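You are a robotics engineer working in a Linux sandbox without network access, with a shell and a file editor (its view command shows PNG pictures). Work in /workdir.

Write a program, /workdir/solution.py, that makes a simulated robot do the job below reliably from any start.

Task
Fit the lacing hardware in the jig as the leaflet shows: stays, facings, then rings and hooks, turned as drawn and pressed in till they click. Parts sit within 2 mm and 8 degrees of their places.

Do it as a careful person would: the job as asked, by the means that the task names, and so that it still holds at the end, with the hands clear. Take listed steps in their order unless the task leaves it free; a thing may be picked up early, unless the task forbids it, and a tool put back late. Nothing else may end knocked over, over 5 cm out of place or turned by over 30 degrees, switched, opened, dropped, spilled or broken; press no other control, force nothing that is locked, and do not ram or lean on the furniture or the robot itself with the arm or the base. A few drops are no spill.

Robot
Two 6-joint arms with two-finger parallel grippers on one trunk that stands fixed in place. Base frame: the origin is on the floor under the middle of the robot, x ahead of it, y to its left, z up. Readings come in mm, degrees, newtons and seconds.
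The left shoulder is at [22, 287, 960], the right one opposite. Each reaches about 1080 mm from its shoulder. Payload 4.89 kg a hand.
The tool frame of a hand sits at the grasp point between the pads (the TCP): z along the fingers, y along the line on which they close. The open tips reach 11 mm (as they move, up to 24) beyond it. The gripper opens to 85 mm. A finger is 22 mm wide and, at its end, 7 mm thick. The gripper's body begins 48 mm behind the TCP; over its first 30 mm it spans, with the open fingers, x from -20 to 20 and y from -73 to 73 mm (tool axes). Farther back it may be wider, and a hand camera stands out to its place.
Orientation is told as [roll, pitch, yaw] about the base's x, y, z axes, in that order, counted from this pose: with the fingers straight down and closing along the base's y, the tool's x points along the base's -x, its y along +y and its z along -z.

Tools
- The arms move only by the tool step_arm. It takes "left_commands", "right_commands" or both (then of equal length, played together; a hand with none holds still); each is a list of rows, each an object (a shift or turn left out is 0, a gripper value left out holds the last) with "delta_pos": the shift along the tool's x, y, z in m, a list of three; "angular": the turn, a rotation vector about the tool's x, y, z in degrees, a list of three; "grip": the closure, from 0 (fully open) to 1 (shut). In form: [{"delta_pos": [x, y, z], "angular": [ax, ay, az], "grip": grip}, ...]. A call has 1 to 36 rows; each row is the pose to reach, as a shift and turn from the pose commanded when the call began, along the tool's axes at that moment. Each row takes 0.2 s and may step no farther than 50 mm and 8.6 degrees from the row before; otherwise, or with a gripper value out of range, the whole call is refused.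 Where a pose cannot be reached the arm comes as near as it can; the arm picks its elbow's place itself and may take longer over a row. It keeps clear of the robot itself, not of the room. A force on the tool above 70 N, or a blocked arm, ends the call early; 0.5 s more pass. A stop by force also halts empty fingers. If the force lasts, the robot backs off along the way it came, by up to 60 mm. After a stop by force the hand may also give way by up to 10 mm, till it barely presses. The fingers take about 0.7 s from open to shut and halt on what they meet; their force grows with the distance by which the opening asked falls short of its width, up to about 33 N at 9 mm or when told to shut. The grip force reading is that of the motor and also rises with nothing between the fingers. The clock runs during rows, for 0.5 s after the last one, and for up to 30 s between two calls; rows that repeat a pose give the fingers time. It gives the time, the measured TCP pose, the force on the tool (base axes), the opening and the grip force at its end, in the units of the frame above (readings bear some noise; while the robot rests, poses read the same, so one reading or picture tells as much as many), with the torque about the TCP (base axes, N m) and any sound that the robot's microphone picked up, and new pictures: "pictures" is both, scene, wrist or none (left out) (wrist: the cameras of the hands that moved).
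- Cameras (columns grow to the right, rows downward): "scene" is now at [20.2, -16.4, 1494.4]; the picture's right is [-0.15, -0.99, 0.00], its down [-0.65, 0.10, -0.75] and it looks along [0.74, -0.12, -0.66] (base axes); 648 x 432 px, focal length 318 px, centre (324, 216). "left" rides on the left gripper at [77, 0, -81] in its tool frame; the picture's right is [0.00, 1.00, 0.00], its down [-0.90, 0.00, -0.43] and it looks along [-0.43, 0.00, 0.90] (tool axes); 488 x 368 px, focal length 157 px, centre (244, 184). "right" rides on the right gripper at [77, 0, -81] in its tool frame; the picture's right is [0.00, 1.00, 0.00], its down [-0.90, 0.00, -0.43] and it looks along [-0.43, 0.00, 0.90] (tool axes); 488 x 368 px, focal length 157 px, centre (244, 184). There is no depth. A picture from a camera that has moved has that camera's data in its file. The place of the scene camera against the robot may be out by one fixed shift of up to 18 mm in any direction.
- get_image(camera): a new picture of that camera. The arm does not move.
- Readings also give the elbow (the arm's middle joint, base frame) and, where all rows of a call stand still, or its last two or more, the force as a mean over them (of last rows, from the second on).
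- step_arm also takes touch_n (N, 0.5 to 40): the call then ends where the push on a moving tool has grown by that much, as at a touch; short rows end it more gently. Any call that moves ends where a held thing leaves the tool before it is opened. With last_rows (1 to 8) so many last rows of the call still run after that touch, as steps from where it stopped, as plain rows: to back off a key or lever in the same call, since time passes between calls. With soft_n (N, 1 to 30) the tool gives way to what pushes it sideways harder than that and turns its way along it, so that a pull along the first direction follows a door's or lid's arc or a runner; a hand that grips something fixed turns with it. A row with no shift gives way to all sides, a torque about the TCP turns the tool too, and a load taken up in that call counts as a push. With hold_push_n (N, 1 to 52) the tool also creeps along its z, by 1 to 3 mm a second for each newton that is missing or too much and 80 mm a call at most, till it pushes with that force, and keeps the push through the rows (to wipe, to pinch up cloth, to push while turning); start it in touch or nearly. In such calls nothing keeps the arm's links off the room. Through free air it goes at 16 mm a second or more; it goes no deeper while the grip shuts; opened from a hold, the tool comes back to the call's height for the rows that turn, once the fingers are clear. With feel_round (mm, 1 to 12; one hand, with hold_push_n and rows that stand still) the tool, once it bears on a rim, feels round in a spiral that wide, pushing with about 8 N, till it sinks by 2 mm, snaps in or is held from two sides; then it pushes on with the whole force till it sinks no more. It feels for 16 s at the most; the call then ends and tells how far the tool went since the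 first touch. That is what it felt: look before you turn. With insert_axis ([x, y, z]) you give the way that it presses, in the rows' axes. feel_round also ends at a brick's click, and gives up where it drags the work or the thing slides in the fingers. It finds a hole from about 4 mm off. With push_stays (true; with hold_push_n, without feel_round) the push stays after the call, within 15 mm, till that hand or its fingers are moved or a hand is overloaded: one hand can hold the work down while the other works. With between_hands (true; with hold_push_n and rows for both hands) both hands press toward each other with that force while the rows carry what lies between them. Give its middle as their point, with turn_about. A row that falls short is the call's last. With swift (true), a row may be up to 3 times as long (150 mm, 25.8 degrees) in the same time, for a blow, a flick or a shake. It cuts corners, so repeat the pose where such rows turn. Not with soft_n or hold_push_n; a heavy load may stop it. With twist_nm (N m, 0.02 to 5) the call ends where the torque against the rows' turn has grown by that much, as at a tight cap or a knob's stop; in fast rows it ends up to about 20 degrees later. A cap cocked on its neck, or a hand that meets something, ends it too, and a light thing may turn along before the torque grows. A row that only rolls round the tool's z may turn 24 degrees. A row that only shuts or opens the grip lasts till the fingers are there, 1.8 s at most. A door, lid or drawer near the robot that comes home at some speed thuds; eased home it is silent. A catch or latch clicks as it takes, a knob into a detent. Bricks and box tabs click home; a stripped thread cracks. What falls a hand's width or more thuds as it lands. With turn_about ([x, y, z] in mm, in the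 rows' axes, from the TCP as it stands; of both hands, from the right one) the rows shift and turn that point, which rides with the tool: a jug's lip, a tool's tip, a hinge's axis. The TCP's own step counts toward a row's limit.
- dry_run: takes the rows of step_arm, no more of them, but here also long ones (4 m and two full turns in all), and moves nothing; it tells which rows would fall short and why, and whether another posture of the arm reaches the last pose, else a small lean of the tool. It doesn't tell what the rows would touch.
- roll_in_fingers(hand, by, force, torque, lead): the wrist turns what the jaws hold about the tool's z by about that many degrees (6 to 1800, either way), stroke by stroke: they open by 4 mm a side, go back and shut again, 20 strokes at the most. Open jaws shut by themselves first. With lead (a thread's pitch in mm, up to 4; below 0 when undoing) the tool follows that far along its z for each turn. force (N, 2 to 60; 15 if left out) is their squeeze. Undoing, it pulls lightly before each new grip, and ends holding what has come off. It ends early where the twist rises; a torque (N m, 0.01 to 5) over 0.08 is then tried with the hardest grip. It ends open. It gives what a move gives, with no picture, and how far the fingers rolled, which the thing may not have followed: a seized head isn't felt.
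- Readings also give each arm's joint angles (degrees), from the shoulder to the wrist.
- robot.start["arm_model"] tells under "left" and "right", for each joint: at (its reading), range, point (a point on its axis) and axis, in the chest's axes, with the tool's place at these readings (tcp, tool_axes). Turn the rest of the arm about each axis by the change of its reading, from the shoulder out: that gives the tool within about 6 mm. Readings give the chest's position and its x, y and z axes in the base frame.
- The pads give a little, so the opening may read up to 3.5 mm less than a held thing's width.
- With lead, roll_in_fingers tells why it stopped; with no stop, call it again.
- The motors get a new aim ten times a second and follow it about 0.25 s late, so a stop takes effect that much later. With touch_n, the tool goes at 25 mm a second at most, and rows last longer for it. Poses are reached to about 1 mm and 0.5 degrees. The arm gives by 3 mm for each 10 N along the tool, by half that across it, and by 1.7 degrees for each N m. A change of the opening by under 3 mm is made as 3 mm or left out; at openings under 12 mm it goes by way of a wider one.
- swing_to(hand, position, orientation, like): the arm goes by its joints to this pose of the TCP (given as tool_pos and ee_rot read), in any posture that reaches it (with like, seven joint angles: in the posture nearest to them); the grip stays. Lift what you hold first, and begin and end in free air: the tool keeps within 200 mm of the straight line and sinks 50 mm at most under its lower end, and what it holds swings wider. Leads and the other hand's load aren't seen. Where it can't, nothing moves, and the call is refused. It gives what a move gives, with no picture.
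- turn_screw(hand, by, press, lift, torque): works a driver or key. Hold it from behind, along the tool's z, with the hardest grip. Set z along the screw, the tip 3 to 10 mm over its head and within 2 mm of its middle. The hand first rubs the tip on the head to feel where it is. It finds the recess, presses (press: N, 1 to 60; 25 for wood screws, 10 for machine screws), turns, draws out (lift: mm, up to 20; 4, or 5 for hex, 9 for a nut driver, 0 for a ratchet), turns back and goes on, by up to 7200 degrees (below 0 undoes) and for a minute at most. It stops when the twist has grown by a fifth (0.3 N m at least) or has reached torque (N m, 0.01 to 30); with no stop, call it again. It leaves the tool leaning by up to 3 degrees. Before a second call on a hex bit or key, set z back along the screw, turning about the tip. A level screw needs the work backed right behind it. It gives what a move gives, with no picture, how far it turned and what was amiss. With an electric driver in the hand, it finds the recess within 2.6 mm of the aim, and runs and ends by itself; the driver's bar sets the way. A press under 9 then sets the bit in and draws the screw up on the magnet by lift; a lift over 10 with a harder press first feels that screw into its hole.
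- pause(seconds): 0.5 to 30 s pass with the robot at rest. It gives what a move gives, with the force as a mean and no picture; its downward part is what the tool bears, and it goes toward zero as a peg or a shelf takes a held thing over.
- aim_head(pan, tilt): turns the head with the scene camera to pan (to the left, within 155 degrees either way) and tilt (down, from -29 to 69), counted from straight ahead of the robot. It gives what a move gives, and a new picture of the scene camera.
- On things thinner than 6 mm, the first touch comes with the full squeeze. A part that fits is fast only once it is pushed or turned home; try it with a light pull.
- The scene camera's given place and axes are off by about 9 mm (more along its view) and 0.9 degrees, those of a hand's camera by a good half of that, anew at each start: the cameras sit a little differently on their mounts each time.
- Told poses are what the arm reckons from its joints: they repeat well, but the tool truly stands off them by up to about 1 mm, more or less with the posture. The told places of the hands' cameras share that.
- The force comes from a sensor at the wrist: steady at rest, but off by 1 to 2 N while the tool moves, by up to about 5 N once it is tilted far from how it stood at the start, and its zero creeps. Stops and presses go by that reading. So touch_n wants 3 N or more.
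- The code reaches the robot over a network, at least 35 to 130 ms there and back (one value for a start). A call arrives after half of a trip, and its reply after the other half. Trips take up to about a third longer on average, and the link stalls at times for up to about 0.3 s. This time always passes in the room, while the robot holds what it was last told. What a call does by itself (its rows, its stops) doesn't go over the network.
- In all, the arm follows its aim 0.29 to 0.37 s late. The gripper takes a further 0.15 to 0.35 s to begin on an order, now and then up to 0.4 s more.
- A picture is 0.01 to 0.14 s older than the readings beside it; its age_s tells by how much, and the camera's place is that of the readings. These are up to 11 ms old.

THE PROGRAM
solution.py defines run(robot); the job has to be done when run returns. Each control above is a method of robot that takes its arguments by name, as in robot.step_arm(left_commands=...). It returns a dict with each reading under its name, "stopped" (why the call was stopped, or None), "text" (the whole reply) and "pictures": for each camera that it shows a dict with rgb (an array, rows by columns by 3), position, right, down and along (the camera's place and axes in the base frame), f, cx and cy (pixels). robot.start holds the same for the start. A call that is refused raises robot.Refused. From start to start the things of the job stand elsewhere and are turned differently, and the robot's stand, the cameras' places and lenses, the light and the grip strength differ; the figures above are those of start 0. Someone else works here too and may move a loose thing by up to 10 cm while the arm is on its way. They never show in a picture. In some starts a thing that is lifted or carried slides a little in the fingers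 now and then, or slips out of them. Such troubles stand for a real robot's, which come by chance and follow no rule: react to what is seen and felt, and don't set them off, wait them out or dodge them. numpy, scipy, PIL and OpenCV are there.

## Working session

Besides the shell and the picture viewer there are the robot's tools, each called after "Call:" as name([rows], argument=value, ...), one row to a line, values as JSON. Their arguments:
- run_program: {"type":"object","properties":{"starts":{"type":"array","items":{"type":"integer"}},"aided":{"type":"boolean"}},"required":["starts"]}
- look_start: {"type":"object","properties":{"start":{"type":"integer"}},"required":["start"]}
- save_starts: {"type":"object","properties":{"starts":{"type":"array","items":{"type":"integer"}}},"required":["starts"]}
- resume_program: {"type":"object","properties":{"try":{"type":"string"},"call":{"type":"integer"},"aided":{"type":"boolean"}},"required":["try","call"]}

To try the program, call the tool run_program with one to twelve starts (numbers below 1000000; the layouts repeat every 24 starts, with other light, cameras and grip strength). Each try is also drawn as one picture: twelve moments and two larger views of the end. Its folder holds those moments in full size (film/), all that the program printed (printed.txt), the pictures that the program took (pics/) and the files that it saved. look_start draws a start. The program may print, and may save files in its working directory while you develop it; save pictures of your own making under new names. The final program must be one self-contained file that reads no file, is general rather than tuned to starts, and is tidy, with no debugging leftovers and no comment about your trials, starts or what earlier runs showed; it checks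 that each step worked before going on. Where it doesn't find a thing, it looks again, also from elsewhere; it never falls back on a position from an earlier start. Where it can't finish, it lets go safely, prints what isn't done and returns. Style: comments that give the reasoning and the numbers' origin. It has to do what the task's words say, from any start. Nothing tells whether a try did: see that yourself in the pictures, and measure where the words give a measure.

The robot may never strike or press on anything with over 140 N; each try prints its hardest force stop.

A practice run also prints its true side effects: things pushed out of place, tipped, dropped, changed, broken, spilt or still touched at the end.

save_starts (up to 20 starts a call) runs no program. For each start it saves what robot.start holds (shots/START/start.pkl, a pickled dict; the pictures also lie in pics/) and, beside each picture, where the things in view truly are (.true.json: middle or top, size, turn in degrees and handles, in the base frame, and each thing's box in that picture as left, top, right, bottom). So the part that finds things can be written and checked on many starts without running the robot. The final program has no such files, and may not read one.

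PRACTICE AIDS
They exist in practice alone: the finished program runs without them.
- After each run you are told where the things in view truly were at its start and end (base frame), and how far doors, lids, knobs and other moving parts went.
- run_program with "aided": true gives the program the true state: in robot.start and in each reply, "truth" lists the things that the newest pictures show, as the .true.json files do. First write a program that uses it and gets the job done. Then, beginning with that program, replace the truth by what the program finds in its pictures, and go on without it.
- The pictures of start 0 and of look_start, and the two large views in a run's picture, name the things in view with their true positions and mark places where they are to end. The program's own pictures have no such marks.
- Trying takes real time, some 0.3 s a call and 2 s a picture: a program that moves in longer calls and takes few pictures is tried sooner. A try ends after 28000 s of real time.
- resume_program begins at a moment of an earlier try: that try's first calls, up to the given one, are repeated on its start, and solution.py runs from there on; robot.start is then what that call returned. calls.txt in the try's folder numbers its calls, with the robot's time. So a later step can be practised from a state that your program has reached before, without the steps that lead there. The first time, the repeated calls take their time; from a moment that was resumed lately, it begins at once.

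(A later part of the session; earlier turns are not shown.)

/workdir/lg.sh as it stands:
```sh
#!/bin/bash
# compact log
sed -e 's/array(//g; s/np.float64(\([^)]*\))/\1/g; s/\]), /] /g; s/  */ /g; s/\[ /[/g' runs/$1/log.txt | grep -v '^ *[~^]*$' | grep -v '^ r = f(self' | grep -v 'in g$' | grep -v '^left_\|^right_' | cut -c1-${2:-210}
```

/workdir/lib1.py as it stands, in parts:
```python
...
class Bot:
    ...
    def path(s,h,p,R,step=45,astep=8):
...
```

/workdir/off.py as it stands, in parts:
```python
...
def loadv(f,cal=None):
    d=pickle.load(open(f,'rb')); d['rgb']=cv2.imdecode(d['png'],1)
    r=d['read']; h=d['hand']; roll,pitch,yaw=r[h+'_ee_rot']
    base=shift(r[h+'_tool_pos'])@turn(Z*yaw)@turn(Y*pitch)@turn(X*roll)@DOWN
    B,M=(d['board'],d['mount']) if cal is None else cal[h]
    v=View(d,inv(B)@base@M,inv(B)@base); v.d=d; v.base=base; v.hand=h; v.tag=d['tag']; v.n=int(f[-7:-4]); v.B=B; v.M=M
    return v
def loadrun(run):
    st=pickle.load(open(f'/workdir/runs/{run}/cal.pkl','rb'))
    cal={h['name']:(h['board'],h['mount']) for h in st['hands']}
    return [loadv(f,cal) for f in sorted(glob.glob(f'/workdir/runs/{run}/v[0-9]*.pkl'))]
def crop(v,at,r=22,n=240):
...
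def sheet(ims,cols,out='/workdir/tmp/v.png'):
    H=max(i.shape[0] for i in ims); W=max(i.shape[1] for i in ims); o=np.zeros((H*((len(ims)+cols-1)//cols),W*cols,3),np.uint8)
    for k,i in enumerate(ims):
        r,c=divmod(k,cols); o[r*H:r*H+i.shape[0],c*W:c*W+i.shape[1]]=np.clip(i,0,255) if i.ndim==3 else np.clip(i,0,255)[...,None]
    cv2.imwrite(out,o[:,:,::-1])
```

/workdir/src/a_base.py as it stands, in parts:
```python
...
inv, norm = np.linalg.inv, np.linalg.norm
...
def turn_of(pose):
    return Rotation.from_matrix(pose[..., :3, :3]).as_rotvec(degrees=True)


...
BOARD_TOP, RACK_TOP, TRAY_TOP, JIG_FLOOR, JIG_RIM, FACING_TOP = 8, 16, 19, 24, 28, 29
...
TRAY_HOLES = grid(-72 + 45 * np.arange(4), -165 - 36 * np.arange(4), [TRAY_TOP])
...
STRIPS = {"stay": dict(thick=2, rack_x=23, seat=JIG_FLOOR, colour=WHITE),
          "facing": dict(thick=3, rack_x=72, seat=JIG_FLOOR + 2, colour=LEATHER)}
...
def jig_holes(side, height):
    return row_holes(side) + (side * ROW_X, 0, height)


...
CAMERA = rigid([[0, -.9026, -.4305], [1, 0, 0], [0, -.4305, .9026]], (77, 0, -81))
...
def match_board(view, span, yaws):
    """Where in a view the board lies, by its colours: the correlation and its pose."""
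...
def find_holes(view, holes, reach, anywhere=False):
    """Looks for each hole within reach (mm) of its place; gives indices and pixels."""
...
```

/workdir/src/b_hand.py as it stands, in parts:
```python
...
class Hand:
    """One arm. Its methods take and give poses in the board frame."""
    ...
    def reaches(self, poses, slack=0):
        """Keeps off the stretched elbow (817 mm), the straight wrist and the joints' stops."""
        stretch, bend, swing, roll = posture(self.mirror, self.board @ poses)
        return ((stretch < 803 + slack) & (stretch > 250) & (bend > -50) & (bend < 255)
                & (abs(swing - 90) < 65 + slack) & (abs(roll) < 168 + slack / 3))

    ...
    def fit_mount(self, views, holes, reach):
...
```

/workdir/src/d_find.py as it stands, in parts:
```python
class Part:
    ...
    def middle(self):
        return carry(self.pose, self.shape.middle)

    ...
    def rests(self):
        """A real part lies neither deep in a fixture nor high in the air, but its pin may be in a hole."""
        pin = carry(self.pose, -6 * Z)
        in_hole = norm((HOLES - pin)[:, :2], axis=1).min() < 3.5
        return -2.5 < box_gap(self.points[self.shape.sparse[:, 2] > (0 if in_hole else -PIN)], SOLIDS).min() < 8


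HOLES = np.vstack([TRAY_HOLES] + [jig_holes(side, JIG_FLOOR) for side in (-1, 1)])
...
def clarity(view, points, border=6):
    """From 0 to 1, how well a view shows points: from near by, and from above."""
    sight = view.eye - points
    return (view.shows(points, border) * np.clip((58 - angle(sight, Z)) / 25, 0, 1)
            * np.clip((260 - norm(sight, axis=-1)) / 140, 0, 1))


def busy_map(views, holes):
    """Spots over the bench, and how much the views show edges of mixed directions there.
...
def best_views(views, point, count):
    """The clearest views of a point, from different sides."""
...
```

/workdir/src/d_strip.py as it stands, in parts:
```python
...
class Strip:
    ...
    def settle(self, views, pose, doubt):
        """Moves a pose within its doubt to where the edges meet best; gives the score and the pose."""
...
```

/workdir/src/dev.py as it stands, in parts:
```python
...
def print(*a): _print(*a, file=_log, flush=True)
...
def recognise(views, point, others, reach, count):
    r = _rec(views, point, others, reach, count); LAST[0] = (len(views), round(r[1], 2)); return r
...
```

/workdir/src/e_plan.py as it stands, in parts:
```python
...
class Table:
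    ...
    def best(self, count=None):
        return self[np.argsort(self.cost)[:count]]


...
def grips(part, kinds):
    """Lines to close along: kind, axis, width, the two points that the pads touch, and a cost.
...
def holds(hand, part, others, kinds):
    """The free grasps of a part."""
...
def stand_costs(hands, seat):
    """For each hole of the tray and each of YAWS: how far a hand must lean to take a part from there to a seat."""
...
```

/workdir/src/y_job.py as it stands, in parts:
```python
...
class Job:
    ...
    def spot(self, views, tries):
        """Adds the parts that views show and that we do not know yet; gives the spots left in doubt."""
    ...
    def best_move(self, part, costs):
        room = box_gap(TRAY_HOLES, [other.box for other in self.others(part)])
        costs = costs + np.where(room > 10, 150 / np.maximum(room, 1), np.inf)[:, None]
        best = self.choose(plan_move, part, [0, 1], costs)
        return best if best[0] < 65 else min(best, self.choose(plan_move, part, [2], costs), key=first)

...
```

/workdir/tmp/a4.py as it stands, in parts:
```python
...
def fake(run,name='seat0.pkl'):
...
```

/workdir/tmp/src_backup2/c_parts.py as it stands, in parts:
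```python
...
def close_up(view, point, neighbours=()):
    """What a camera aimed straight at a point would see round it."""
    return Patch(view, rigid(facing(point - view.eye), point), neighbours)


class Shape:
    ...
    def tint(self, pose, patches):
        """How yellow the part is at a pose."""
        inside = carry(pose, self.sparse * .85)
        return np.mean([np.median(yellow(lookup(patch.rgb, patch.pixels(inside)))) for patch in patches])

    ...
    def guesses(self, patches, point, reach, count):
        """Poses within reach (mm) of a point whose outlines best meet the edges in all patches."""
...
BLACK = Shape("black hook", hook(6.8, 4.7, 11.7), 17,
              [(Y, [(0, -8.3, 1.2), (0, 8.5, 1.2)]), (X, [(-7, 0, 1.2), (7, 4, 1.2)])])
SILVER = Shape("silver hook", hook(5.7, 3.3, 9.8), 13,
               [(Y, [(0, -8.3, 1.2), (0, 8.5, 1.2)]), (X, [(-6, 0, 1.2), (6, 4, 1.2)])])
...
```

```bash
cd /workdir; ./lg.sh 018_start0 200 | sed -n '/SEAT 1 ring/,/SEAT 4/p' | grep -v 'MISS\|inspect\|BOARD' | cut -c1-150; cat off.py | head -60; cat t7.py
```

```text
[345 v64 c123] SEAT 1 ring
[353 v66 c125] DO shift_part right pick 0 width 17.4 kind 1 cost 36.4 opening 21.9 pitch -5 lean 0.2 sink 8.8 aimed 1 hole 9
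[364 v66 c130] took 17.5 at [0.1 -0.3 0.2]
[368 v66 c132] hover rin [24.8 -199.3 30.7] yaw -75 t0 [('bra', [23.6, -199.5, 32. ] -76.0, 10)]
[370 v66 c133] let go [18.4 -201.2 50.3] F [1.0, 0.5, 0.7] w 17.5 the force on the tool ch 
[377 v68 c137] DO shift_part right pick 4 width 17.4 kind 1 cost 30.1 opening 25.4 pitch -20 lean 2.2 sink 8.8 aimed 1 hole 9
[388 v68 c142] took 17.5 at [0.2 0. -0. ]
[391 v68 c144] hover rin [24.3 -199.4 31.4] yaw -75 t2 [('bra', [24.6, -199.5, 31. ] -75.0, 3)]
[394 v68 c145] let go [25.5 -199.2 47.1] F [0.5, 0.4, 0.2] w 17.5 the force on the tool ch 
[401 v70 c149] DO right pick 0 width 28.7 kind 0 cost 28.1 opening 36.7 lean 0
[414 v70 c154] took 28.7 at [-0.1 -0.1 -0.1]
[418 v70 c156] hover rin [-24.9 83.9 39.9] yaw -90 t0 [('bra', [-24.4, 83.4, 40.1] -90.0, 1)]
[423 v70 c158] press (22,) [-24.1 84.1 53.8] F [-3.4, -2.6, 21.1] w 28.7 {'heard': 'snap'}
[423 v70 c158] let go [-24.1 84.1 53.8] F [-3.4, -2.6, 21.1] w 28.7 {'heard': 'snap'}
[428 v71 c162] FIT snap [-24.2 84. 28.2] [('bra', [-24.5, 83.5, 29.1] -89.0, 0)]
[428 v71 c162] SEAT 2 ring
[439 v74 c165] DO shift_part right pick 2 width 17.4 kind 1 cost 29.5 opening 25.4 pitch 5 lean 1.3 sink 8.9 aimed 1 hole 9
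[453 v74 c170] took 17.5 at [0.4 -0.1 0.3]
[457 v74 c172] hover rin [12.6 -197.7 31.6] yaw 60 t1 [('bra', [13.6, -198.5, 34. ] 63.0, 7)]
[459 v74 c173] let go [18. -201. 50.3] F [0.8, -0.2, 0.7] w 17.5 the force on the tool ch 
[467 v76 c177] DO shift_part right pick 8 width 17.4 kind 1 cost 31.8 opening 25.4 pitch 20 lean 0.3 sink 9 aimed 1 hole 9
[478 v76 c182] took 15.0 at [-0.2 0.2 -0. ]
[481 v76 c184] hover rin [13.3 -196. 31.4] yaw 45 t0 [('bra', [12.6, -195.5, 31. ] 46.0, 12)]
[485 v76 c186] press (8,) 3 [13.1 -194.5 47.2] F [1.0, 0.0, 0.9] w 15.0 it sank and bears again, {'first touch': [0.6, -0.1, -7.1]}
[485 v76 c186] let go [13.1 -194.5 47.2] F [1.0, 0.0, 0.9] w 15.0 it sank and bears again, {'first touch': [0.6, -0.1, -7.1]}
[493 v78 c190] DO shift_part right pick 0 width 28 kind 2 cost 42.4 opening 36 pitch -15 lean 6.7 sink 5.6 aimed 1 hole 9
[505 v78 c195] took 28.7 at [-0. 0. -0.2]
[508 v78 c197] hover rin [13. -195.5 30. ] yaw 43 t7 [('bra', [12.6, -195.5, 30. ] 46.0, 7)]
[527 v78 c199] press (8,) 3 [13.3 -196. 44.7] F [-4.2, -3.8, 6.7] w 28.7 {'first touch': [0.7, -0.1, 0.0]}
[527 v78 c199] let go [13.3 -196. 44.7] F [-4.2, -3.8, 6.7] w 28.7 {'first touch': [0.7, -0.1, 0.0]}
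[536 v80 c204] DO right pick 0 width 28.7 kind 0 cost 28.1 opening 36.7 lean 0
[550 v80 c209] took 28.7 at [0.1 -0. -0.1]
trying again: something slipped out of the right hand
[551 v80 c210] let go [18.7 -56.7 92.5] F [0.7, 0.1, -0.4] w 0.0 the held thing left the 
[590 v92 c224] DO shift_part right pick 30 width 20.8 kind 2 cost 122.9 opening 28.8 pitch 0 lean 98.5 sink -8.2 aimed 0 hole 9
[604 v92 c229] took 21.7 at [0.1 -0.1 0. ]
[608 v92 c231] hover bla [17.9 -201. 30.7] yaw -115 t99 [('bla', [17.6, -201.5, 31. ] -113.0, 100)]
[610 v92 c232] let go [17.3 -210.6 50.6] F [1.2, 0.4, 2.1] w 21.7 
[619 v94 c236] DO shift_part right pick 0 width 20.6 kind 2 cost 70.9 opening 28.6 pitch 10 lean 6.7 sink 6.3 aimed 1 hole 6
[632 v94 c241] took 17.1 at [-0.1 0. -0. ]
[635 v94 c243] hover rin [-23.6 -230.5 30.8] yaw -24 t7 [('bra', [-23.4, -232.5, 32.1] -7.0, 11)]
[642 v94 c245] press (8,) 3 [-22.2 -232.5 45. ] F [1.1, 0.2, 0.2] w 17.1 it sank and bears again, {'first touch': [0.5, 3.8, -6.8]}
[642 v94 c245] let go [-22.2 -232.5 45. ] F [1.1, 0.2, 0.2] w 17.1 it sank and bears again, {'first touch': [0.5, 3.8, -6.8]}
[652 v96 c249] DO shift_part right pick 2 width 28.7 kind 0 cost 28.9 opening 36.7 pitch 60 lean 0.6 sink 4.9 aimed 1 hole 11
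[667 v96 c254] took 28.7 at [-0. 0.2 -0.3]
[671 v96 c256] hover rin [16.1 -266.2 36.8] yaw 15 t0 [('bra', [15.6, -266.5, 37. ] 12.0, 3), ('sil', [18.6, -273.5, 19. ] -90.0, 0)]
[690 v96 c258] press (8,) 3 [-1.3 -269.8 48.4] F [4.8, -4.5, 5.2] w 14.3 {'first touch': [-3.9, 0.1, -6.2]}
[690 v96 c258] let go [-1.3 -269.8 48.4] F [4.8, -4.5, 5.2] w 14.3 {'first touch': [-3.9, 0.1, -6.2]}
[708 v100 c265] DO shift_part right pick 0 width 17.3 kind 2 cost 57.6 opening 25.3 pitch 10 lean 7.8 sink 6.8 aimed 1 hole 6
[722 v100 c270] took 17.5 at [0. 0.1 0. ]
[725 v100 c272] hover rin [-34. -237.2 30.7] yaw 98 t8 [('bra', [-34.4, -236.6, 32.1] 96.0, 2)]
[744 v100 c274] press (8,) 3 [-24.2 -237.6 44.8] F [0.2, 4.9, 8.6] w 11.9 {'first touch': [2.6, -0.3, -3.8]}
[744 v100 c274] let go [-24.2 -237.6 44.8] F [0.2, 4.9, 8.6] w 11.9 {'first touch': [2.6, -0.3, -3.8]}
[758 v103 c279] DO shift_part right pick 0 width 17 kind 2 cost 59.4 opening 25 pitch 35 lean 13.6 sink 5.6 aimed 1 hole 6
[770 v103 c284] took 17.1 at [-0.2 -0.1 0.1]
[773 v103 c286] hover rin [-33.5 -237.5 31.6] yaw 81 t13 [('bra', [-33.4, -238.6, 33.1] 86.0, 7)]
[776 v103 c287] let go [-31.2 -238. 45.9] F [0.5, 0.0, -0.3] w 17.1 the force on the tool ch 
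[787 v105 c291] DO right pick 0 width 28.7 kind 0 cost 28.1 opening 36.7 lean 0
[800 v105 c296] took 28.7 at [0.1 0.2 -0. ]
[804 v105 c298] hover rin [23.7 59.9 40.1] yaw 90 t0 [('bra', [23.6, 59.5, 40.1] 91.0, 1)]
[808 v105 c300] press (22,) [24.2 59.8 53. ] F [-4.3, -1.8, 20.2] w 28.7 {'heard': 'snap'}
[808 v105 c300] let go [24.2 59.8 53. ] F [-4.3, -1.8, 20.2] w 28.7 {'heard': 'snap'}
[814 v106 c304] FIT snap [24.2 60. 28.2] [('bra', [23.5, 59.5, 29.1] 91.0, 0)]
[814 v106 c304] SEAT 3 ring
[820 v108 c306] DO shift_part right pick 15 width 27.7 kind 2 cost 104.9 opening 35.7 pitch -70 lean 19.1 sink 3 aimed 1 hole 2
[832 v108 c311] took 28.0 at [0.2 0.1 -0.3]
[836 v108 c313] hover rin [-71.4 -228. 28.3] yaw -0 t19 [('bra', [-71.4, -227.6, 29.1] -2.0, 20)]
[839 v108 c314] let go [-88.5 -223.1 37.7] F [0.4, 0.4, 1.3] w 28.0 
[846 v110 c318] DO shift_part right pick 6 width 17.4 kind 1 cost 31.9 opening 25.4 pitch 20 lean 1.3 sink 8.9 aimed 1 hole 6
[859 v110 c323] took 15.7 at [0.2 0. -0.2]
[862 v110 c325] hover rin [-25.4 -230.7 31.1] yaw -15 t1 [('bra', [-25.4, -231.5, 30.1] -26.0, 18)]
[868 v110 c327] press (8,) 3 [-26. -225. 48.4] F [0.4, 1.0, 0.6] w 15.0 it sank and bears again, {'first touch': [-1.5, 1.6, -8.3]}
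[868 v110 c327] let go [-26. -225. 48.4] F [0.4, 1.0, 0.6] w 15.0 it sank and bears again, {'first touch': [-1.5, 1.6, -8.3]}
[877 v112 c331] DO right pick 0 width 28.7 kind 0 cost 28.1 opening 36.7 lean 0
[888 v112 c336] took 28.7 at [-0.1 0. 0.1]
[893 v112 c338] hover rin [-24.5 59.7 40.2] yaw -90 t0 [('bra', [-24.4, 59.4, 40.1] -89.0, 1)]
[898 v112 c340] press (22,) [-24.3 60.3 52.8] F [-4.0, -1.9, 21.1] w 28.7 {'heard': 'snap'}
[898 v112 c340] let go [-24.3 60.3 52.8] F [-4.0, -1.9, 21.1] w 28.7 {'heard': 'snap'}
[903 v113 c344] FIT snap [-24.2 60. 28.2] [('bra', [-24.5, 59.5, 29.1] -89.0, 0)]
[903 v113 c344] SEAT 4 ring
import pickle,glob,sys,time
for _f in sorted(glob.glob('/workdir/src/[a-x]_*.py')): exec(compile(open(_f).read(),_f,'exec'))
np.set_printoptions(precision=2, suppress=True, linewidth=200)
def loadv(f,cal=None):
    d=pickle.load(open(f,'rb')); d['rgb']=cv2.imdecode(d['png'],1)
    r=d['read']; h=d['hand']; roll,pitch,yaw=r[h+'_ee_rot']
    base=shift(r[h+'_tool_pos'])@turn(Z*yaw)@turn(Y*pitch)@turn(X*roll)@DOWN
    B,M=(d['board'],d['mount']) if cal is None else cal[h]
    v=View(d,inv(B)@base@M,inv(B)@base); v.d=d; v.base=base; v.hand=h; v.tag=d['tag']; v.n=int(f[-7:-4]); v.B=B; v.M=M
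    return v
def loadrun(run):
    st=pickle.load(open(f'/workdir/runs/{run}/cal.pkl','rb'))
    cal={h['name']:(h['board'],h['mount']) for h in st['hands']}
    return [loadv(f,cal) for f in sorted(glob.glob(f'/workdir/runs/{run}/v[0-9]*.pkl'))]
def crop(v,at,r=22,n=240):
    w=unit(at-v.eye); a=unit(np.cross(w,Z)+1e-6*X); b=np.cross(w,a); s=np.linspace(-r,r,n)
    P=at+s[None,:,None]*a+s[:,None,None]*b
    uv=v.pixels(P).astype(np.float32)
    im=cv2.remap(v.rgb,uv,None,cv2.INTER_CUBIC)
    def to(pts):
        d=pts-v.eye; q=d*(((at-v.eye)@w)/(d@w))[...,None]+v.eye-at
        return np.stack([q@a,q@b],-1)*(n-1)/(2*r)+(n-1)/2
    return im,to
def sheet(ims,cols,out='/workdir/tmp/v.png'):
    H=max(i.shape[0] for i in ims); W=max(i.shape[1] for i in ims); o=np.zeros((H*((len(ims)+cols-1)//cols),W*cols,3),np.uint8)
    for k,i in enumerate(ims):
        r,c=divmod(k,cols); o[r*H:r*H+i.shape[0],c*W:c*W+i.shape[1]]=np.clip(i,0,255) if i.ndim==3 else np.clip(i,0,255)[...,None]
    cv2.imwrite(out,o[:,:,::-1])
from off import *
ims=[]
for a in sys.argv[3:]:
    run,ns=a.split(':')
    for n in ns.split(','):
        v=loadv(f'runs/{run}/v{int(n):03d}.pkl'); im=cv2.resize(v.rgb,None,fx=float(sys.argv[1]),fy=float(sys.argv[1]),interpolation=cv2.INTER_CUBIC); cv2.putText(im,f'{run} {n}',(3,14),0,.5,(255,0,0),1); ims.append(im)
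sheet(ims,int(sys.argv[2]))
```

```bash
cd /workdir; ls runs/018_start9/ | head -30; python3 t7.py 1 3 018_start9:8,9,10,11,12,13,14,1,2
```

```text
calls.txt
film
film.png
log.txt
pics
printed.txt
solution.py
v001.pkl
v002.pkl
v003.pkl
v004.pkl
v005.pkl
v006.pkl
v007.pkl
v008.pkl
v009.pkl
v010.pkl
v011.pkl
v012.pkl
v013.pkl
v014.pkl
```

View /workdir/tmp/v.png

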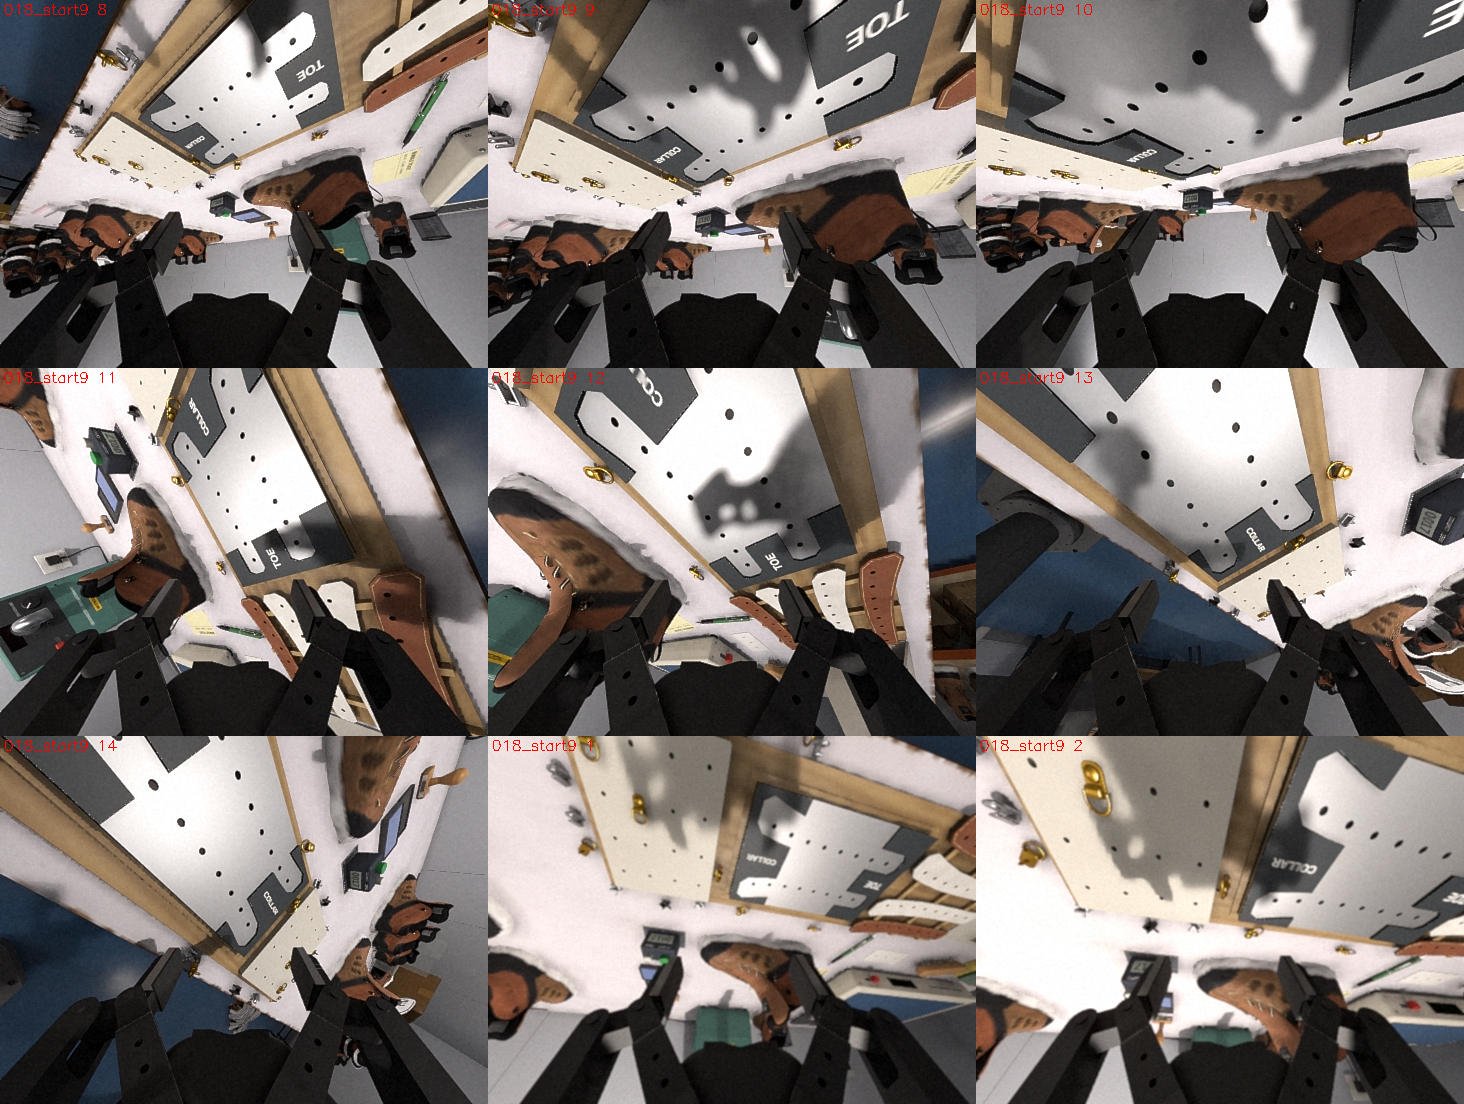

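```bash
cd /workdir; cat > tmp/c1.py <<'EOF'
from off import *
class J: pass
def mk(name):
    h=Hand.__new__(Hand); h.name=name; h.mirror=np.array([1,1 if name=='left' else -1,1]); return h
vs=[loadv(f'runs/018_start9/v{n:03d}.pkl') for n in range(1,15)]
for v in vs: print(v.n, v.hand, v.B[:3,3], turn_of(v.B)[2], np.r_[turn_of(inv(CAMERA)@v.M),(inv(CAMERA)@v.M)[:3,3]], v.eye)
h=mk('left'); h.board=vs[7].B; h.mount=CAMERA
holes = np.vstack([TRAY_HOLES, jig_holes(-1, JIG_FLOOR), jig_holes(1, JIG_FLOOR)])
for use in (True,False):
  h.board=vs[7].B; h.mount=CAMERA; views=[]
  for v in vs[7:]:
    v.pose=inv(h.board)@v.base@h.mount
    if not views and use:
        m=match_board(v,60,np.arange(-6,7,2)); print(m[0], m[1][:3,3]); h.board=h.board@m[1]
    views.append((v,v.base))
    for reach in (8,3) if len(views)<5 else (3,):
        print(v.n,reach,h.fit_mount(views,holes,reach),h.board[:3,3])
EOF
PYTHONPATH=$PYTHONPATH:. python3 tmp/c1.py
```

```text
1 right [838. -92. 760.] 0.0 [0. 0. 0. 0. 0. 0.] [ -71.36 -166.02  231.17]
2 right [ 840.07 -115.02  757.69] 0.3155417793517205 [ 0.18  0.08  0.08  0.    0.1  -0.12] [ -45.36 -158.82  155.94]
3 right [ 839.75 -113.72  757.77] -0.26360697753969065 [ 0.05 -0.3   0.5   2.29 -1.28 -1.23] [ -76.16 -164.71   86.96]
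4 right [ 832.56 -115.43  760.98] -0.20472264531897563 [ 0.06 -0.21  0.5   1.84 -4.39 -8.38] [-107.43 -175.65  182.35]
5 right [ 833.3  -120.31  761.04] -0.2859456167399481 [ 0.13 -0.23  0.59 -3.15 -4.57 -8.61] [   0.97 -152.69  163.74]
6 right [ 833.62 -120.18  761.01] -0.43008593960253205 [ 0.06 -0.29  0.73 -3.03 -4.91 -8.6 ] [  -0.08 -147.58  164.54]
7 right [ 833.54 -120.3   760.85] -0.35718930725114845 [ 0.04 -0.24  0.7  -3.28 -5.1  -8.46] [ -90.59 -165.29  154.37]
8 left [ 833.48 -120.35  760.87] -0.33861280846175795 [0. 0. 0. 0. 0. 0.] [-107.48   74.37  202.29]
9 left [ 832.56 -127.48  755.91] -0.17998339790564535 [-0.03  0.07  0.12 -0.    0.32 -0.18] [-67.62  47.5  137.85]
10 left [ 831.83 -129.01  756.7 ] -0.14498950220140366 [-0.13  0.1   0.14 -1.79  0.81 -0.64] [-64.8   45.07  88.25]
11 left [ 828.24 -126.28  759.1 ] -0.14165350026660695 [-0.13  0.05  0.1  -1.42  0.69 -5.7 ] [-92.78  59.87 183.33]
12 left [ 828.24 -126.29  759.1 ] -0.14253819136191578 [-0.13  0.05  0.1  -1.42  0.69 -5.7 ] [-42.23 -17.71 158.13]
13 left [ 828.24 -126.29  759.1 ] -0.1427051312426584 [-0.13  0.05  0.1  -1.42  0.69 -5.7 ] [  2.52  45.98 158.53]
14 left [ 828.24 -126.28  759.1 ] -0.1425261147964466 [-0.13  0.05  0.1  -1.42  0.69 -5.7 ] [-73.23  56.36 156.98]
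0.4442762 [-3.72 -8.13  0.  ]
8 8 (14, np.float64(0.03115731241065589)) [ 832.48 -127.49  756.92]
8 3 (14, np.float64(0.03172689269574391)) [ 832.56 -127.48  755.91]
9 8 (31, np.float64(0.04056997288253683)) [ 831.86 -128.95  756.53]
9 3 (31, np.float64(0.03977732168829107)) [ 831.83 -129.01  756.7 ]
10 8 (43, np.float64(0.06114655128979507)) [ 828.12 -126.26  758.97]
10 3 (42, np.float64(0.06242575416514029)) [ 828.24 -126.28  759.1 ]
11 8 (42, np.float64(0.06232891935407281)) [ 828.24 -126.28  759.1 ]
11 3 (42, np.float64(0.062123235628057216)) [ 828.24 -126.29  759.1 ]
12 3 (42, np.float64(0.06212334392488117)) [ 828.24 -126.29  759.1 ]
13 3 (42, np.float64(0.062035813773157145)) [ 828.24 -126.28  759.1 ]
14 3 (42, np.float64(0.061892071392868786)) [ 828.24 -126.28  759.1 ]
8 8 (14, np.float64(0.028714081550475612)) [ 832.61 -127.23  756.95]
8 3 (14, np.float64(0.03171533397987503)) [ 832.56 -127.48  755.92]
9 8 (31, np.float64(0.04053795404445282)) [ 831.86 -128.95  756.54]
9 3 (31, np.float64(0.03966247268480316)) [ 831.83 -129.    756.7 ]
10 8 (43, np.float64(0.06118679051495235)) [ 828.12 -126.26  758.97]
10 3 (42, np.float64(0.062413111774112906)) [ 828.24 -126.29  759.1 ]
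11 8 (42, np.float64(0.06236095980914058)) [ 828.24 -126.28  759.1 ]
11 3 (42, np.float64(0.06195317679274126)) [ 828.24 -126.28  759.1 ]
12 3 (42, np.float64(0.06198046073264152)) [ 828.24 -126.28  759.1 ]
13 3 (42, np.float64(0.06202191296529236)) [ 828.24 -126.28  759.1 ]
14 3 (42, np.float64(0.061972667553675365)) [ 828.24 -126.29  759.1 ]
```

```bash
cd /workdir; cat tmp/a4.py; ./lg.sh 018_start3 230 | sed -n '/^\[645/,/^\[726/p'
```

```text
from off import *
exec(open('src/y_job.py').read())
def fake(run,name='seat0.pkl'):
    st=pickle.load(open(f'runs/{run}/{name}','rb'))
    job=Job.__new__(Job); job.__dict__.update(st['job'])
    job.hands=[]
    for d in st['hands']:
        h=Hand.__new__(Hand); h.__dict__.update(d); h.job=job; job.hands.append(h)
    job.left,job.right=job.hands
    S={s.name:s for s in (RING,BLACK,SILVER)}
    job.loose=[Part(S[n],p) for n,p in st['loose']]; job.busy=st['busy'] and getattr(job,st['busy'])
    job.seats = [Part(shape, shift(jig_holes(side, FACING_TOP)[k]) @ turn(Z * 90 * side)) for k, shape in enumerate(ROW) for side in (1, -1)]
    job.fitted=[]
    return job
if __name__=='__main__':
    job=fake('016_start0'); V=[loadv(f'runs/016_start0/v{n:03d}.pkl') for n in (62,63)]
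    pt=np.array([-107.3,-201.6,5.7]); oth=[p for p in job.loose if norm(p.middle-pt)>8]
    part,_=recognise(V,pt,oth,10,8); job.loose=oth+[part]
    c,h,w=job.best_move(part,stand_costs(job.hands,job.seats[-1].pose)); print(c,w.tool,w.opening)
    B=finger_boxes(w.opening)
    for back in (0,1,2,3,4,6):
        T=w.tool@shift(-Z*back)
        print(back,T[:3,3],[round(box_gap(carry(T,grid(*[np.linspace(a,b,15) for a,b in zip(*b)])),SOLIDS).min(),2) for b in B], round(box_gap(carry(inv(T),part.points),B).min(),2))
[645 v105 c234] inspect [109.8 -69. 3.6] -> rin [110.2 -71. 4.1] yaw -49 t58 (2, 1.67) [('bra', [110.4, -70.6, 4.9] -43.0, 58)]
[645 v105 c234] DO drag right pick 15 cost 21.1
[666 v107 c241] inspect [-115.3 -56.4 4.4] -> rin [-115.2 -56.3 4.9] yaw 63 t52 (2, 33.51) [('bra', [-115.7, -56.1, 5.3] 64.0, 51)]
[666 v107 c241] DO shift_part right pick 19 width 28.7 kind 0 cost 49.6 opening 36.7 pitch 65 lean 0.8 sink 8.4 aimed 1 hole 6
[683 v107 c246] took 28.9 at [-0.1 -0. -0.2]
[687 v107 c248] hover rin [-31.5 -231.9 32.2] yaw 45 t1 [('bra', [-31.2, -230.9, 32.2] 45.0, 0)]
trying again: something slipped out of the right hand
[690 v107 c250] let go [-43.3 -243.5 48.1] F [0.9, 1.6, 0.8] w 0.0 the held thing left the {'first touch': [-0.4, 0.3, -2.2]}
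[698 v109 c254] BOARD [0. 0. 0. 0. 0. 0.] []
[705 v111 c256] inspect [114.8 -258.5 5. ] -> rin [114.9 -258.4 4.9] yaw 97 t59 (2, 1.54) [('bra', [114.8, -258.6, 5. ] 103.0, 60)]
[705 v111 c256] DO drag right pick 0 cost 8.6
[726 v113 c263] inspect [-110.1 -187. 5.1] -> rin [-110.7 -187.2 5.4] yaw -26 t62 (2, 31.66) [('bra', [-111.3, -187.1, 5.3] -23.0, 60)]
```

```bash
cd /workdir; cat > tmp/g1.py <<'EOF'
import sys; sys.path.insert(0,'tmp')
from a4 import *
def case(run,seat,ns,pt):
    job=fake(run,seat); V=[loadv(f'runs/{run}/v{n:03d}.pkl') for n in ns]
    pt=np.array(pt); oth=[p for p in job.loose if norm(p.middle-pt)>8]
    part,_=recognise(V,pt,oth,10,8); job.loose=oth+[part]
    return job,part,oth
if __name__=='__main__':
  for ns,pt in (((104,105),(110.2,-71,4.1)),((110,111),(114.9,-258.4,4.9))):
    job,part,oth=case('018_start3','seat1.pkl',ns,pt)
    print(part.middle, part.box, [o.middle for o in oth if norm(o.middle-part.middle)<60])
    for h in job.hands:
        for kinds in ([0],[1],[2]):
            g=holds(h,part,oth,kinds); print(h.name,kinds,len(g), len(g) and g.best(3).cost)
    t=time.time(); c,h,w=job.best_move(part,stand_costs(job.hands,job.seats[1].pose)); print(c,time.time()-t)
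EOF
PYTHONPATH=$PYTHONPATH:. python3 tmp/g1.py
```

```text
[110.17 -71.07   4.05] [[100.03 -83.9   -0.74]
 [123.83 -62.97  13.99]] [array([ 115.  , -129.11,    7.42])]
left [0] 0 0
left [1] 0 0
left [2] 0 0
right [0] 0 0
right [1] 0 0
right [2] 0 0
inf 0.21182656288146973
[ 114.79 -258.44    4.85] [[ 102.87 -269.29   -0.46]
 [ 129.2  -249.98   15.14]] [array([  63.68, -272.96,   20.36])]
left [0] 0 0
left [1] 0 0
left [2] 0 0
right [0] 0 0
right [1] 0 0
right [2] 0 0
inf 0.1736593246459961
```

```bash
cd /workdir; cat > tmp/g2.py <<'EOF'
import sys; sys.path.insert(0,'tmp')
import g1, a4, off
from g1 import *
job,part,oth=case('018_start3','seat1.pkl',(110,111),(114.9,-258.4,4.9))
hf=off.hand_fits; fg=off.finger_gap
def hf2(hand,tools,o,others):
    r=hf(hand,tools,o,others); print('fits',len(tools),hand.reaches(tools).sum() if len(tools) else 0,r.sum()); return r
def fg2(tools,w,o,solids,others):
    r=fg(tools,w,o,solids,others); print('  gap',w.round(1),np.sort(r)[-3:]); return r
off.hand_fits=hf2; off.finger_gap=fg2
holds(job.right,part,oth,[2])
print(job.solids[-4:], len(job.failures))
for g in grips(part,[2]): print(g[1],round(g[2],1),g[3].ravel(),round(g[4]))
EOF
PYTHONPATH=$PYTHONPATH:. python3 tmp/g2.py
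```

```text
fits 40 40 36
  gap 26.3 [-8.16 -8.16 -8.16]
  gap 26.3 [-6.41 -6.41 -6.41]
fits 128 128 105
  gap 27.6 [-8.68 -8.68 -8.68]
  gap 27.6 [-6.99 -6.99 -6.99]
fits 218 218 136
  gap 28.2 [-6.99 -6.71 -6.71]
  gap 28.2 [-5.48 -5.15 -5.15]
fits 118 112 89
  gap 27.2 [-5.01 -4.83 -4.83]
  gap 27.2 [-4.07 -3.71 -3.71]
fits 44 44 41
  gap 24.5 [-2.68 -2.22 -2.22]
  gap 24.5 [-1.81 -1.81 -1.81]
fits 0 0 0
fits 0 0 0
fits 0 0 0
fits 0 0 0
fits 12 12 2
  gap 15.2 [-6.65 -6.65]
  gap 15.2 [-5.41 -5.41]
fits 4 4 1
  gap 19.9 [-11.16]
  gap 19.9 [-9.64]
fits 34 34 17
  gap 23.8 [-8.89 -8.27 -8.18]
  gap 23.8 [-7.22 -7.22 -6.49]
fits 0 0 0
fits 134 134 111
  gap 27.7 [-8.66 -8.51 -8.51]
  gap 27.7 [-6.98 -6.8  -6.8 ]
fits 0 0 0
[[[ -64.98 -104.16   21.47]
  [ -18.51  102.28   27.14]]

 [[  18.52 -104.37   21.08]
  [  65.47  102.03   26.85]]

 [[ -65.19 -104.56   23.96]
  [ -18.63  101.85   29.66]]

 [[  18.62 -103.76   23.87]
  [  65.36  102.64   30.  ]]] 1
[1. 0. 0.] 26.3 [ 103.14 -265.78    8.45  128.87 -257.09    3.52] 27
[0.97 0.26 0.  ] 27.6 [ 103.24 -266.16    8.25  128.67 -255.99    4.76] 19
[0.87 0.5  0.  ] 28.2 [ 103.54 -267.19    7.26  128.54 -255.21    5.84] 16
[0.71 0.71 0.  ] 27.2 [ 103.91 -267.77    6.27  127.9  -254.17    6.89] 23
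[0.5  0.87 0.  ] 24.5 [ 104.46 -268.18    5.42  127.62 -253.91    7.48] 32
[0.26 0.97 0.  ] 21.9 [ 105.79 -268.8     3.95  119.77 -250.29    0.45] 29
[0. 1. 0.] 19.3 [ 107.87 -268.99    2.6   119.56 -250.32    0.54] 35
[-0.26  0.97  0.  ] 16.1 [ 114.19 -267.69    2.82  119.19 -250.36    0.49] 34
[-0.5   0.87  0.  ] 14.1 [ 118.34 -266.41    4.93  119.02 -250.34    0.65] 37
[-0.71  0.71  0.  ] 15.2 [ 127.75 -259.77    2.52  105.07 -261.96   12.56] 50
[-0.87  0.5   0.  ] 19.9 [ 128.75 -258.99    2.28  103.62 -263.56   10.92] 43
[-0.97  0.26  0.  ] 23.8 [ 128.97 -258.17    3.42  103.16 -264.79    9.47] 34
[-0.12  0.99  0.  ] 17.8 [ 109.48 -268.83    2.04  119.56 -250.32    0.54] 37
[-0.96 -0.27 -0.  ] 27.7 [ 128.67 -255.99    4.76  103.24 -266.16    8.25] 19
[ 0.32 -0.95 -0.  ] 15.6 [ 119.19 -250.36    0.49  116.19 -267.27    3.78] 34
```

```bash
cd /workdir; cat tmp/a3.py; grep SURVEY runs/018_start0/log.txt | tr ';' '\n' | sed 's/  */ /g'
```

```text
from off import *
import re
for run in sys.argv[1:]:
    T={}
    for f in sorted(glob.glob(f'runs/{run}/v*.pkl'))[14:29]:
        d=pickle.load(open(f,'rb'))
        for o in d['read'].get('truth') or []:
            if 'ring' in o['name'] or 'hook' in o['name']:
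                p=carry(inv(d['board']),np.array(o['centre'],float))
                if all(norm(p-q)>8 for q in T.values()): T[len(T),o['name'][:3]]=p
    l=[x for x in open(f'runs/{run}/log.txt') if 'SURVEY' in x][0]
    F=[(m[0],np.array(m[1].split(),float)) for m in re.findall(r'(rin|sil|bla) \[([^\]]*)\]',l)]
    print(run,len(T),len(F),'missed',[(k[1],p.round()) for k,p in T.items() if all(norm(p-q)>5 or n!=k[1].replace('bra','rin') for n,q in F)],'extra',[(n,q) for n,q in F if all(norm(p-q)>5 for p in T.values())])
[146 v37 c40] SURVEY 15 rin [ -20.6 -201.5 18.2] yaw -91 t0 HOLE
 rin [-98.4 -44.1 7.6] yaw -51 t6
 rin [ 112.5 -152.6 5.4] yaw 32 t61
 rin [102.2 -50.6 7.7] yaw 81 t6
 bla [ 69.8 -300.7 14.9] yaw 152 t101
 sil [95.6 25.7 14.6] yaw -98 t105
 rin [ 31.8 -305.2 7.6] yaw -23 t7
 rin [-110.6 -324. 5.1] yaw 171 t61
 bla [ -44.3 -135.4 14.8] yaw 16 t101
 rin [ -36.3 -335.3 9.2] yaw -80 t178
 sil [ 142.3 -163.6 9.1] yaw -52 t115
 rin [ 108.6 -274.3 6.4] yaw 95 t12
 sil [-100. 64.2 14.3] yaw 117 t115
 sil [-106.8 -201.8 5.4] yaw 174 t52
 sil [-105.8 -244.6 6.8] yaw 152 t115
```

```bash
cd /workdir; cat > tmp/h1.py <<'EOF'
from off import *
V=loadrun('018_start0')[14:29]
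hole=np.array([18,-273,19.]); ims=[]
k=norm(TRAY_HOLES-hole,axis=1).argmin()
for v in V:
    c=clarity(v,hole)
    if c>0:
        print(v.n,round(float(c),2),k in find_holes(v,TRAY_HOLES,2)[0], len(find_holes(v,TRAY_HOLES,2)[0])); ims.append(crop(v,hole+3*Z)[0])
sheet(ims,6)
holes=HOLES
spots,busy=busy_map(V,holes)
print(busy[norm(spots[...,:2]-hole[:2],axis=-1)<8].max())
pt=hole+6*Z
ch=best_views(V,pt,3); print([v.n for v in ch])
patches=[close_up(v,pt) for v in ch]
for sh in (SILVER,BLACK):
    fits=[sh.settle(patches,p,[1.5,1,.5]) for p in sh.guesses(patches,pt,11,4)]
    print([(round(s,1),Part(sh,p).middle,Part(sh,p).rests(),round(sh.tint(p,patches),2)) for s,p in fits])
EOF
PYTHONPATH=$PYTHONPATH:. python3 tmp/h1.py
```

```text
25 0.92 False 11
27 0.13 False 2
0.38251639235401874
[25, 27]
[(np.float64(15.9), array([  18.37, -273.5 ,   18.83]), np.True_, np.float32(-0.01)), (np.float64(12.9), array([  19.74, -273.86,   18.12]), np.False_, np.float32(-0.0)), (np.float64(16.4), array([  18.47, -273.43,   19.16]), np.True_, np.float32(-0.01)), (np.float64(11.9), array([  19.91, -273.81,   18.03]), np.False_, np.float32(-0.0))]
[(np.float64(12.5), array([  18.36, -272.42,   19.67]), np.True_, np.float32(-0.0)), (np.float64(9.8), array([  19.21, -272.3 ,   20.26]), np.False_, np.float32(-0.0)), (np.float64(9.4), array([  20.53, -273.01,   17.57]), np.False_, np.float32(0.0)), (np.float64(10.6), array([  19.36, -272.25,   20.64]), np.False_, np.float32(-0.0))]
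```

View /workdir/tmp/v.png

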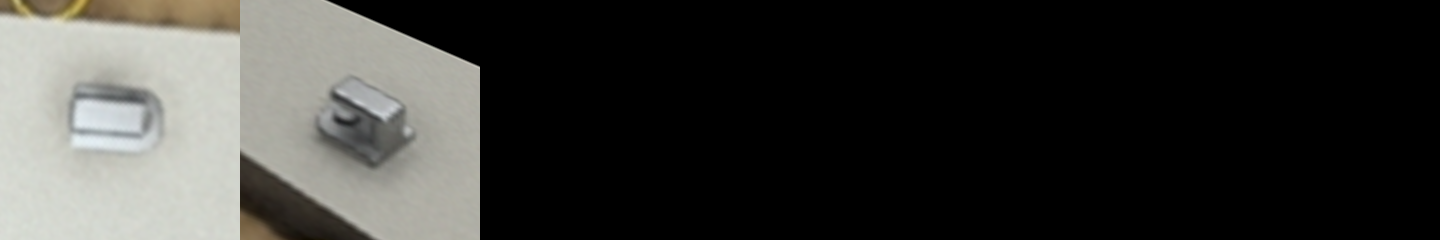

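```bash
cd /workdir; cat > tmp/h2.py <<'EOF'
import sys; sys.path.insert(0,'tmp')
import a4
from a4 import *
def replay(run,n0=14,n1=29,verbose=True):
    job=fake(run,'cal.pkl'); job.strips=[Strip(kind, side) for kind in STRIPS for side in (-1, 1)]
    V=loadrun(run)[n0:n1]
    rec=recognise
    def r2(views,point,*a):
        t=time.time(); r=rec(views,point,*a)
        if verbose: print(point,[v.n for v in views],r[0] and (r[0].shape.name,r[0].middle.round()),round(time.time()-t,1))
        return r
    a4.recognise=r2
    d=job.spot(V,12); print(len(job.loose),np.array(d)[:,:2].tolist())
    return job
if __name__=='__main__': replay(sys.argv[1])
EOF
PYTHONPATH=$PYTHONPATH:. python3 tmp/h2.py 018_start0
```

```text
[ -26. -202.   25.] [25, 23, 26] ('ring', array([ -21., -201.,   18.])) 1.5
[-102.  -44.    6.] [18, 22] ('ring', array([-98., -44.,   8.])) 0.4
[  26. -312.    6.] [25, 28, 24] None 3.0
[ 116. -160.    6.] [21, 22] ('ring', array([ 112., -153.,    5.])) 0.4
[104. -52.   6.] [20, 19] ('ring', array([102., -51.,   8.])) 0.5
[  70. -298.   14.] [26, 25, 27] ('black hook', array([  70., -301.,   15.])) 1.1
[98. 26. 14.] [20, 16] ('silver hook', array([96., 26., 15.])) 0.8
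[  28. -302.   14.] [25, 24, 27] ('ring', array([  32., -305.,    8.])) 0.7
[-108. -318.    6.] [24, 29, 28] ('ring', array([-111., -324.,    5.])) 0.6
[ -44. -140.   14.] [23, 22, 25] ('black hook', array([ -44., -135.,   15.])) 1.1
[-106. -212.    6.] [24, 25] None 0.8
[ -40. -340.    6.] [28, 24] ('ring', array([ -36., -335.,    9.])) 0.4
[ 142. -166.    6.] [21, 22] ('silver hook', array([ 142., -164.,    9.])) 0.8
[ 102. -282.    6.] [26, 25, 27] ('ring', array([ 109., -274.,    6.])) 0.7
[-100.   66.    6.] [18, 17, 19] ('silver hook', array([-100.,   64.,   14.])) 1.1
[-106. -196.    6.] [23, 24, 25] ('silver hook', array([-107., -202.,    5.])) 1.2
[  52. -298.   14.] [25, 27] None 0.8
[86. 36. 14.] [20, 16] None 0.8
[ -72. -114.   19.] [23, 22] None 0.8
[72. 52. 19.] [20, 16] None 0.8
[  94. -148.   14.] [21, 22, 19] None 1.1
14 [[116.0, -274.0], [26.0, -312.0], [-108.0, -246.0], [-106.0, -212.0], [52.0, -298.0], [86.0, 36.0], [-72.0, -114.0], [72.0, 52.0], [172.0, 20.0], [198.0, -274.0], [94.0, -148.0], [-98.0, -250.0]]
```

```bash
cd /workdir; tail -4 runs/018_start0/calls.txt | cut -c1-300; ./lg.sh 018_start0 200 | tail -22 | head -5;  ./lg.sh 018_start3 200 | tail -22 | head -5; sed -n '116,124p' runs/018_start0/calls.txt | cut -c1-250
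```

```text
380 992.3 s step_arm
381 994.6 s step_arm
382 995.8 s step_arm
383 997.4 s step_arm
no close picture: the right arm finds no clear way
Traceback (most recent call last):
 File "solution.py", line 1812, in guarded
 try: f()
 File "solution.py", line 1825, in work
no close picture: the right arm finds no clear way
Traceback (most recent call last):
 File "solution.py", line 1812, in guarded
 try: f()
 File "solution.py", line 1825, in work
116 333.4 s step_arm
117 334.9 s step_arm
118 337.9 s step_arm
119 339.4 s step_arm
120 341.5 s step_arm
121 342.9 s step_arm
122 343.8 s step_arm
123 345.2 s step_arm
124 347.8 s step_arm
```

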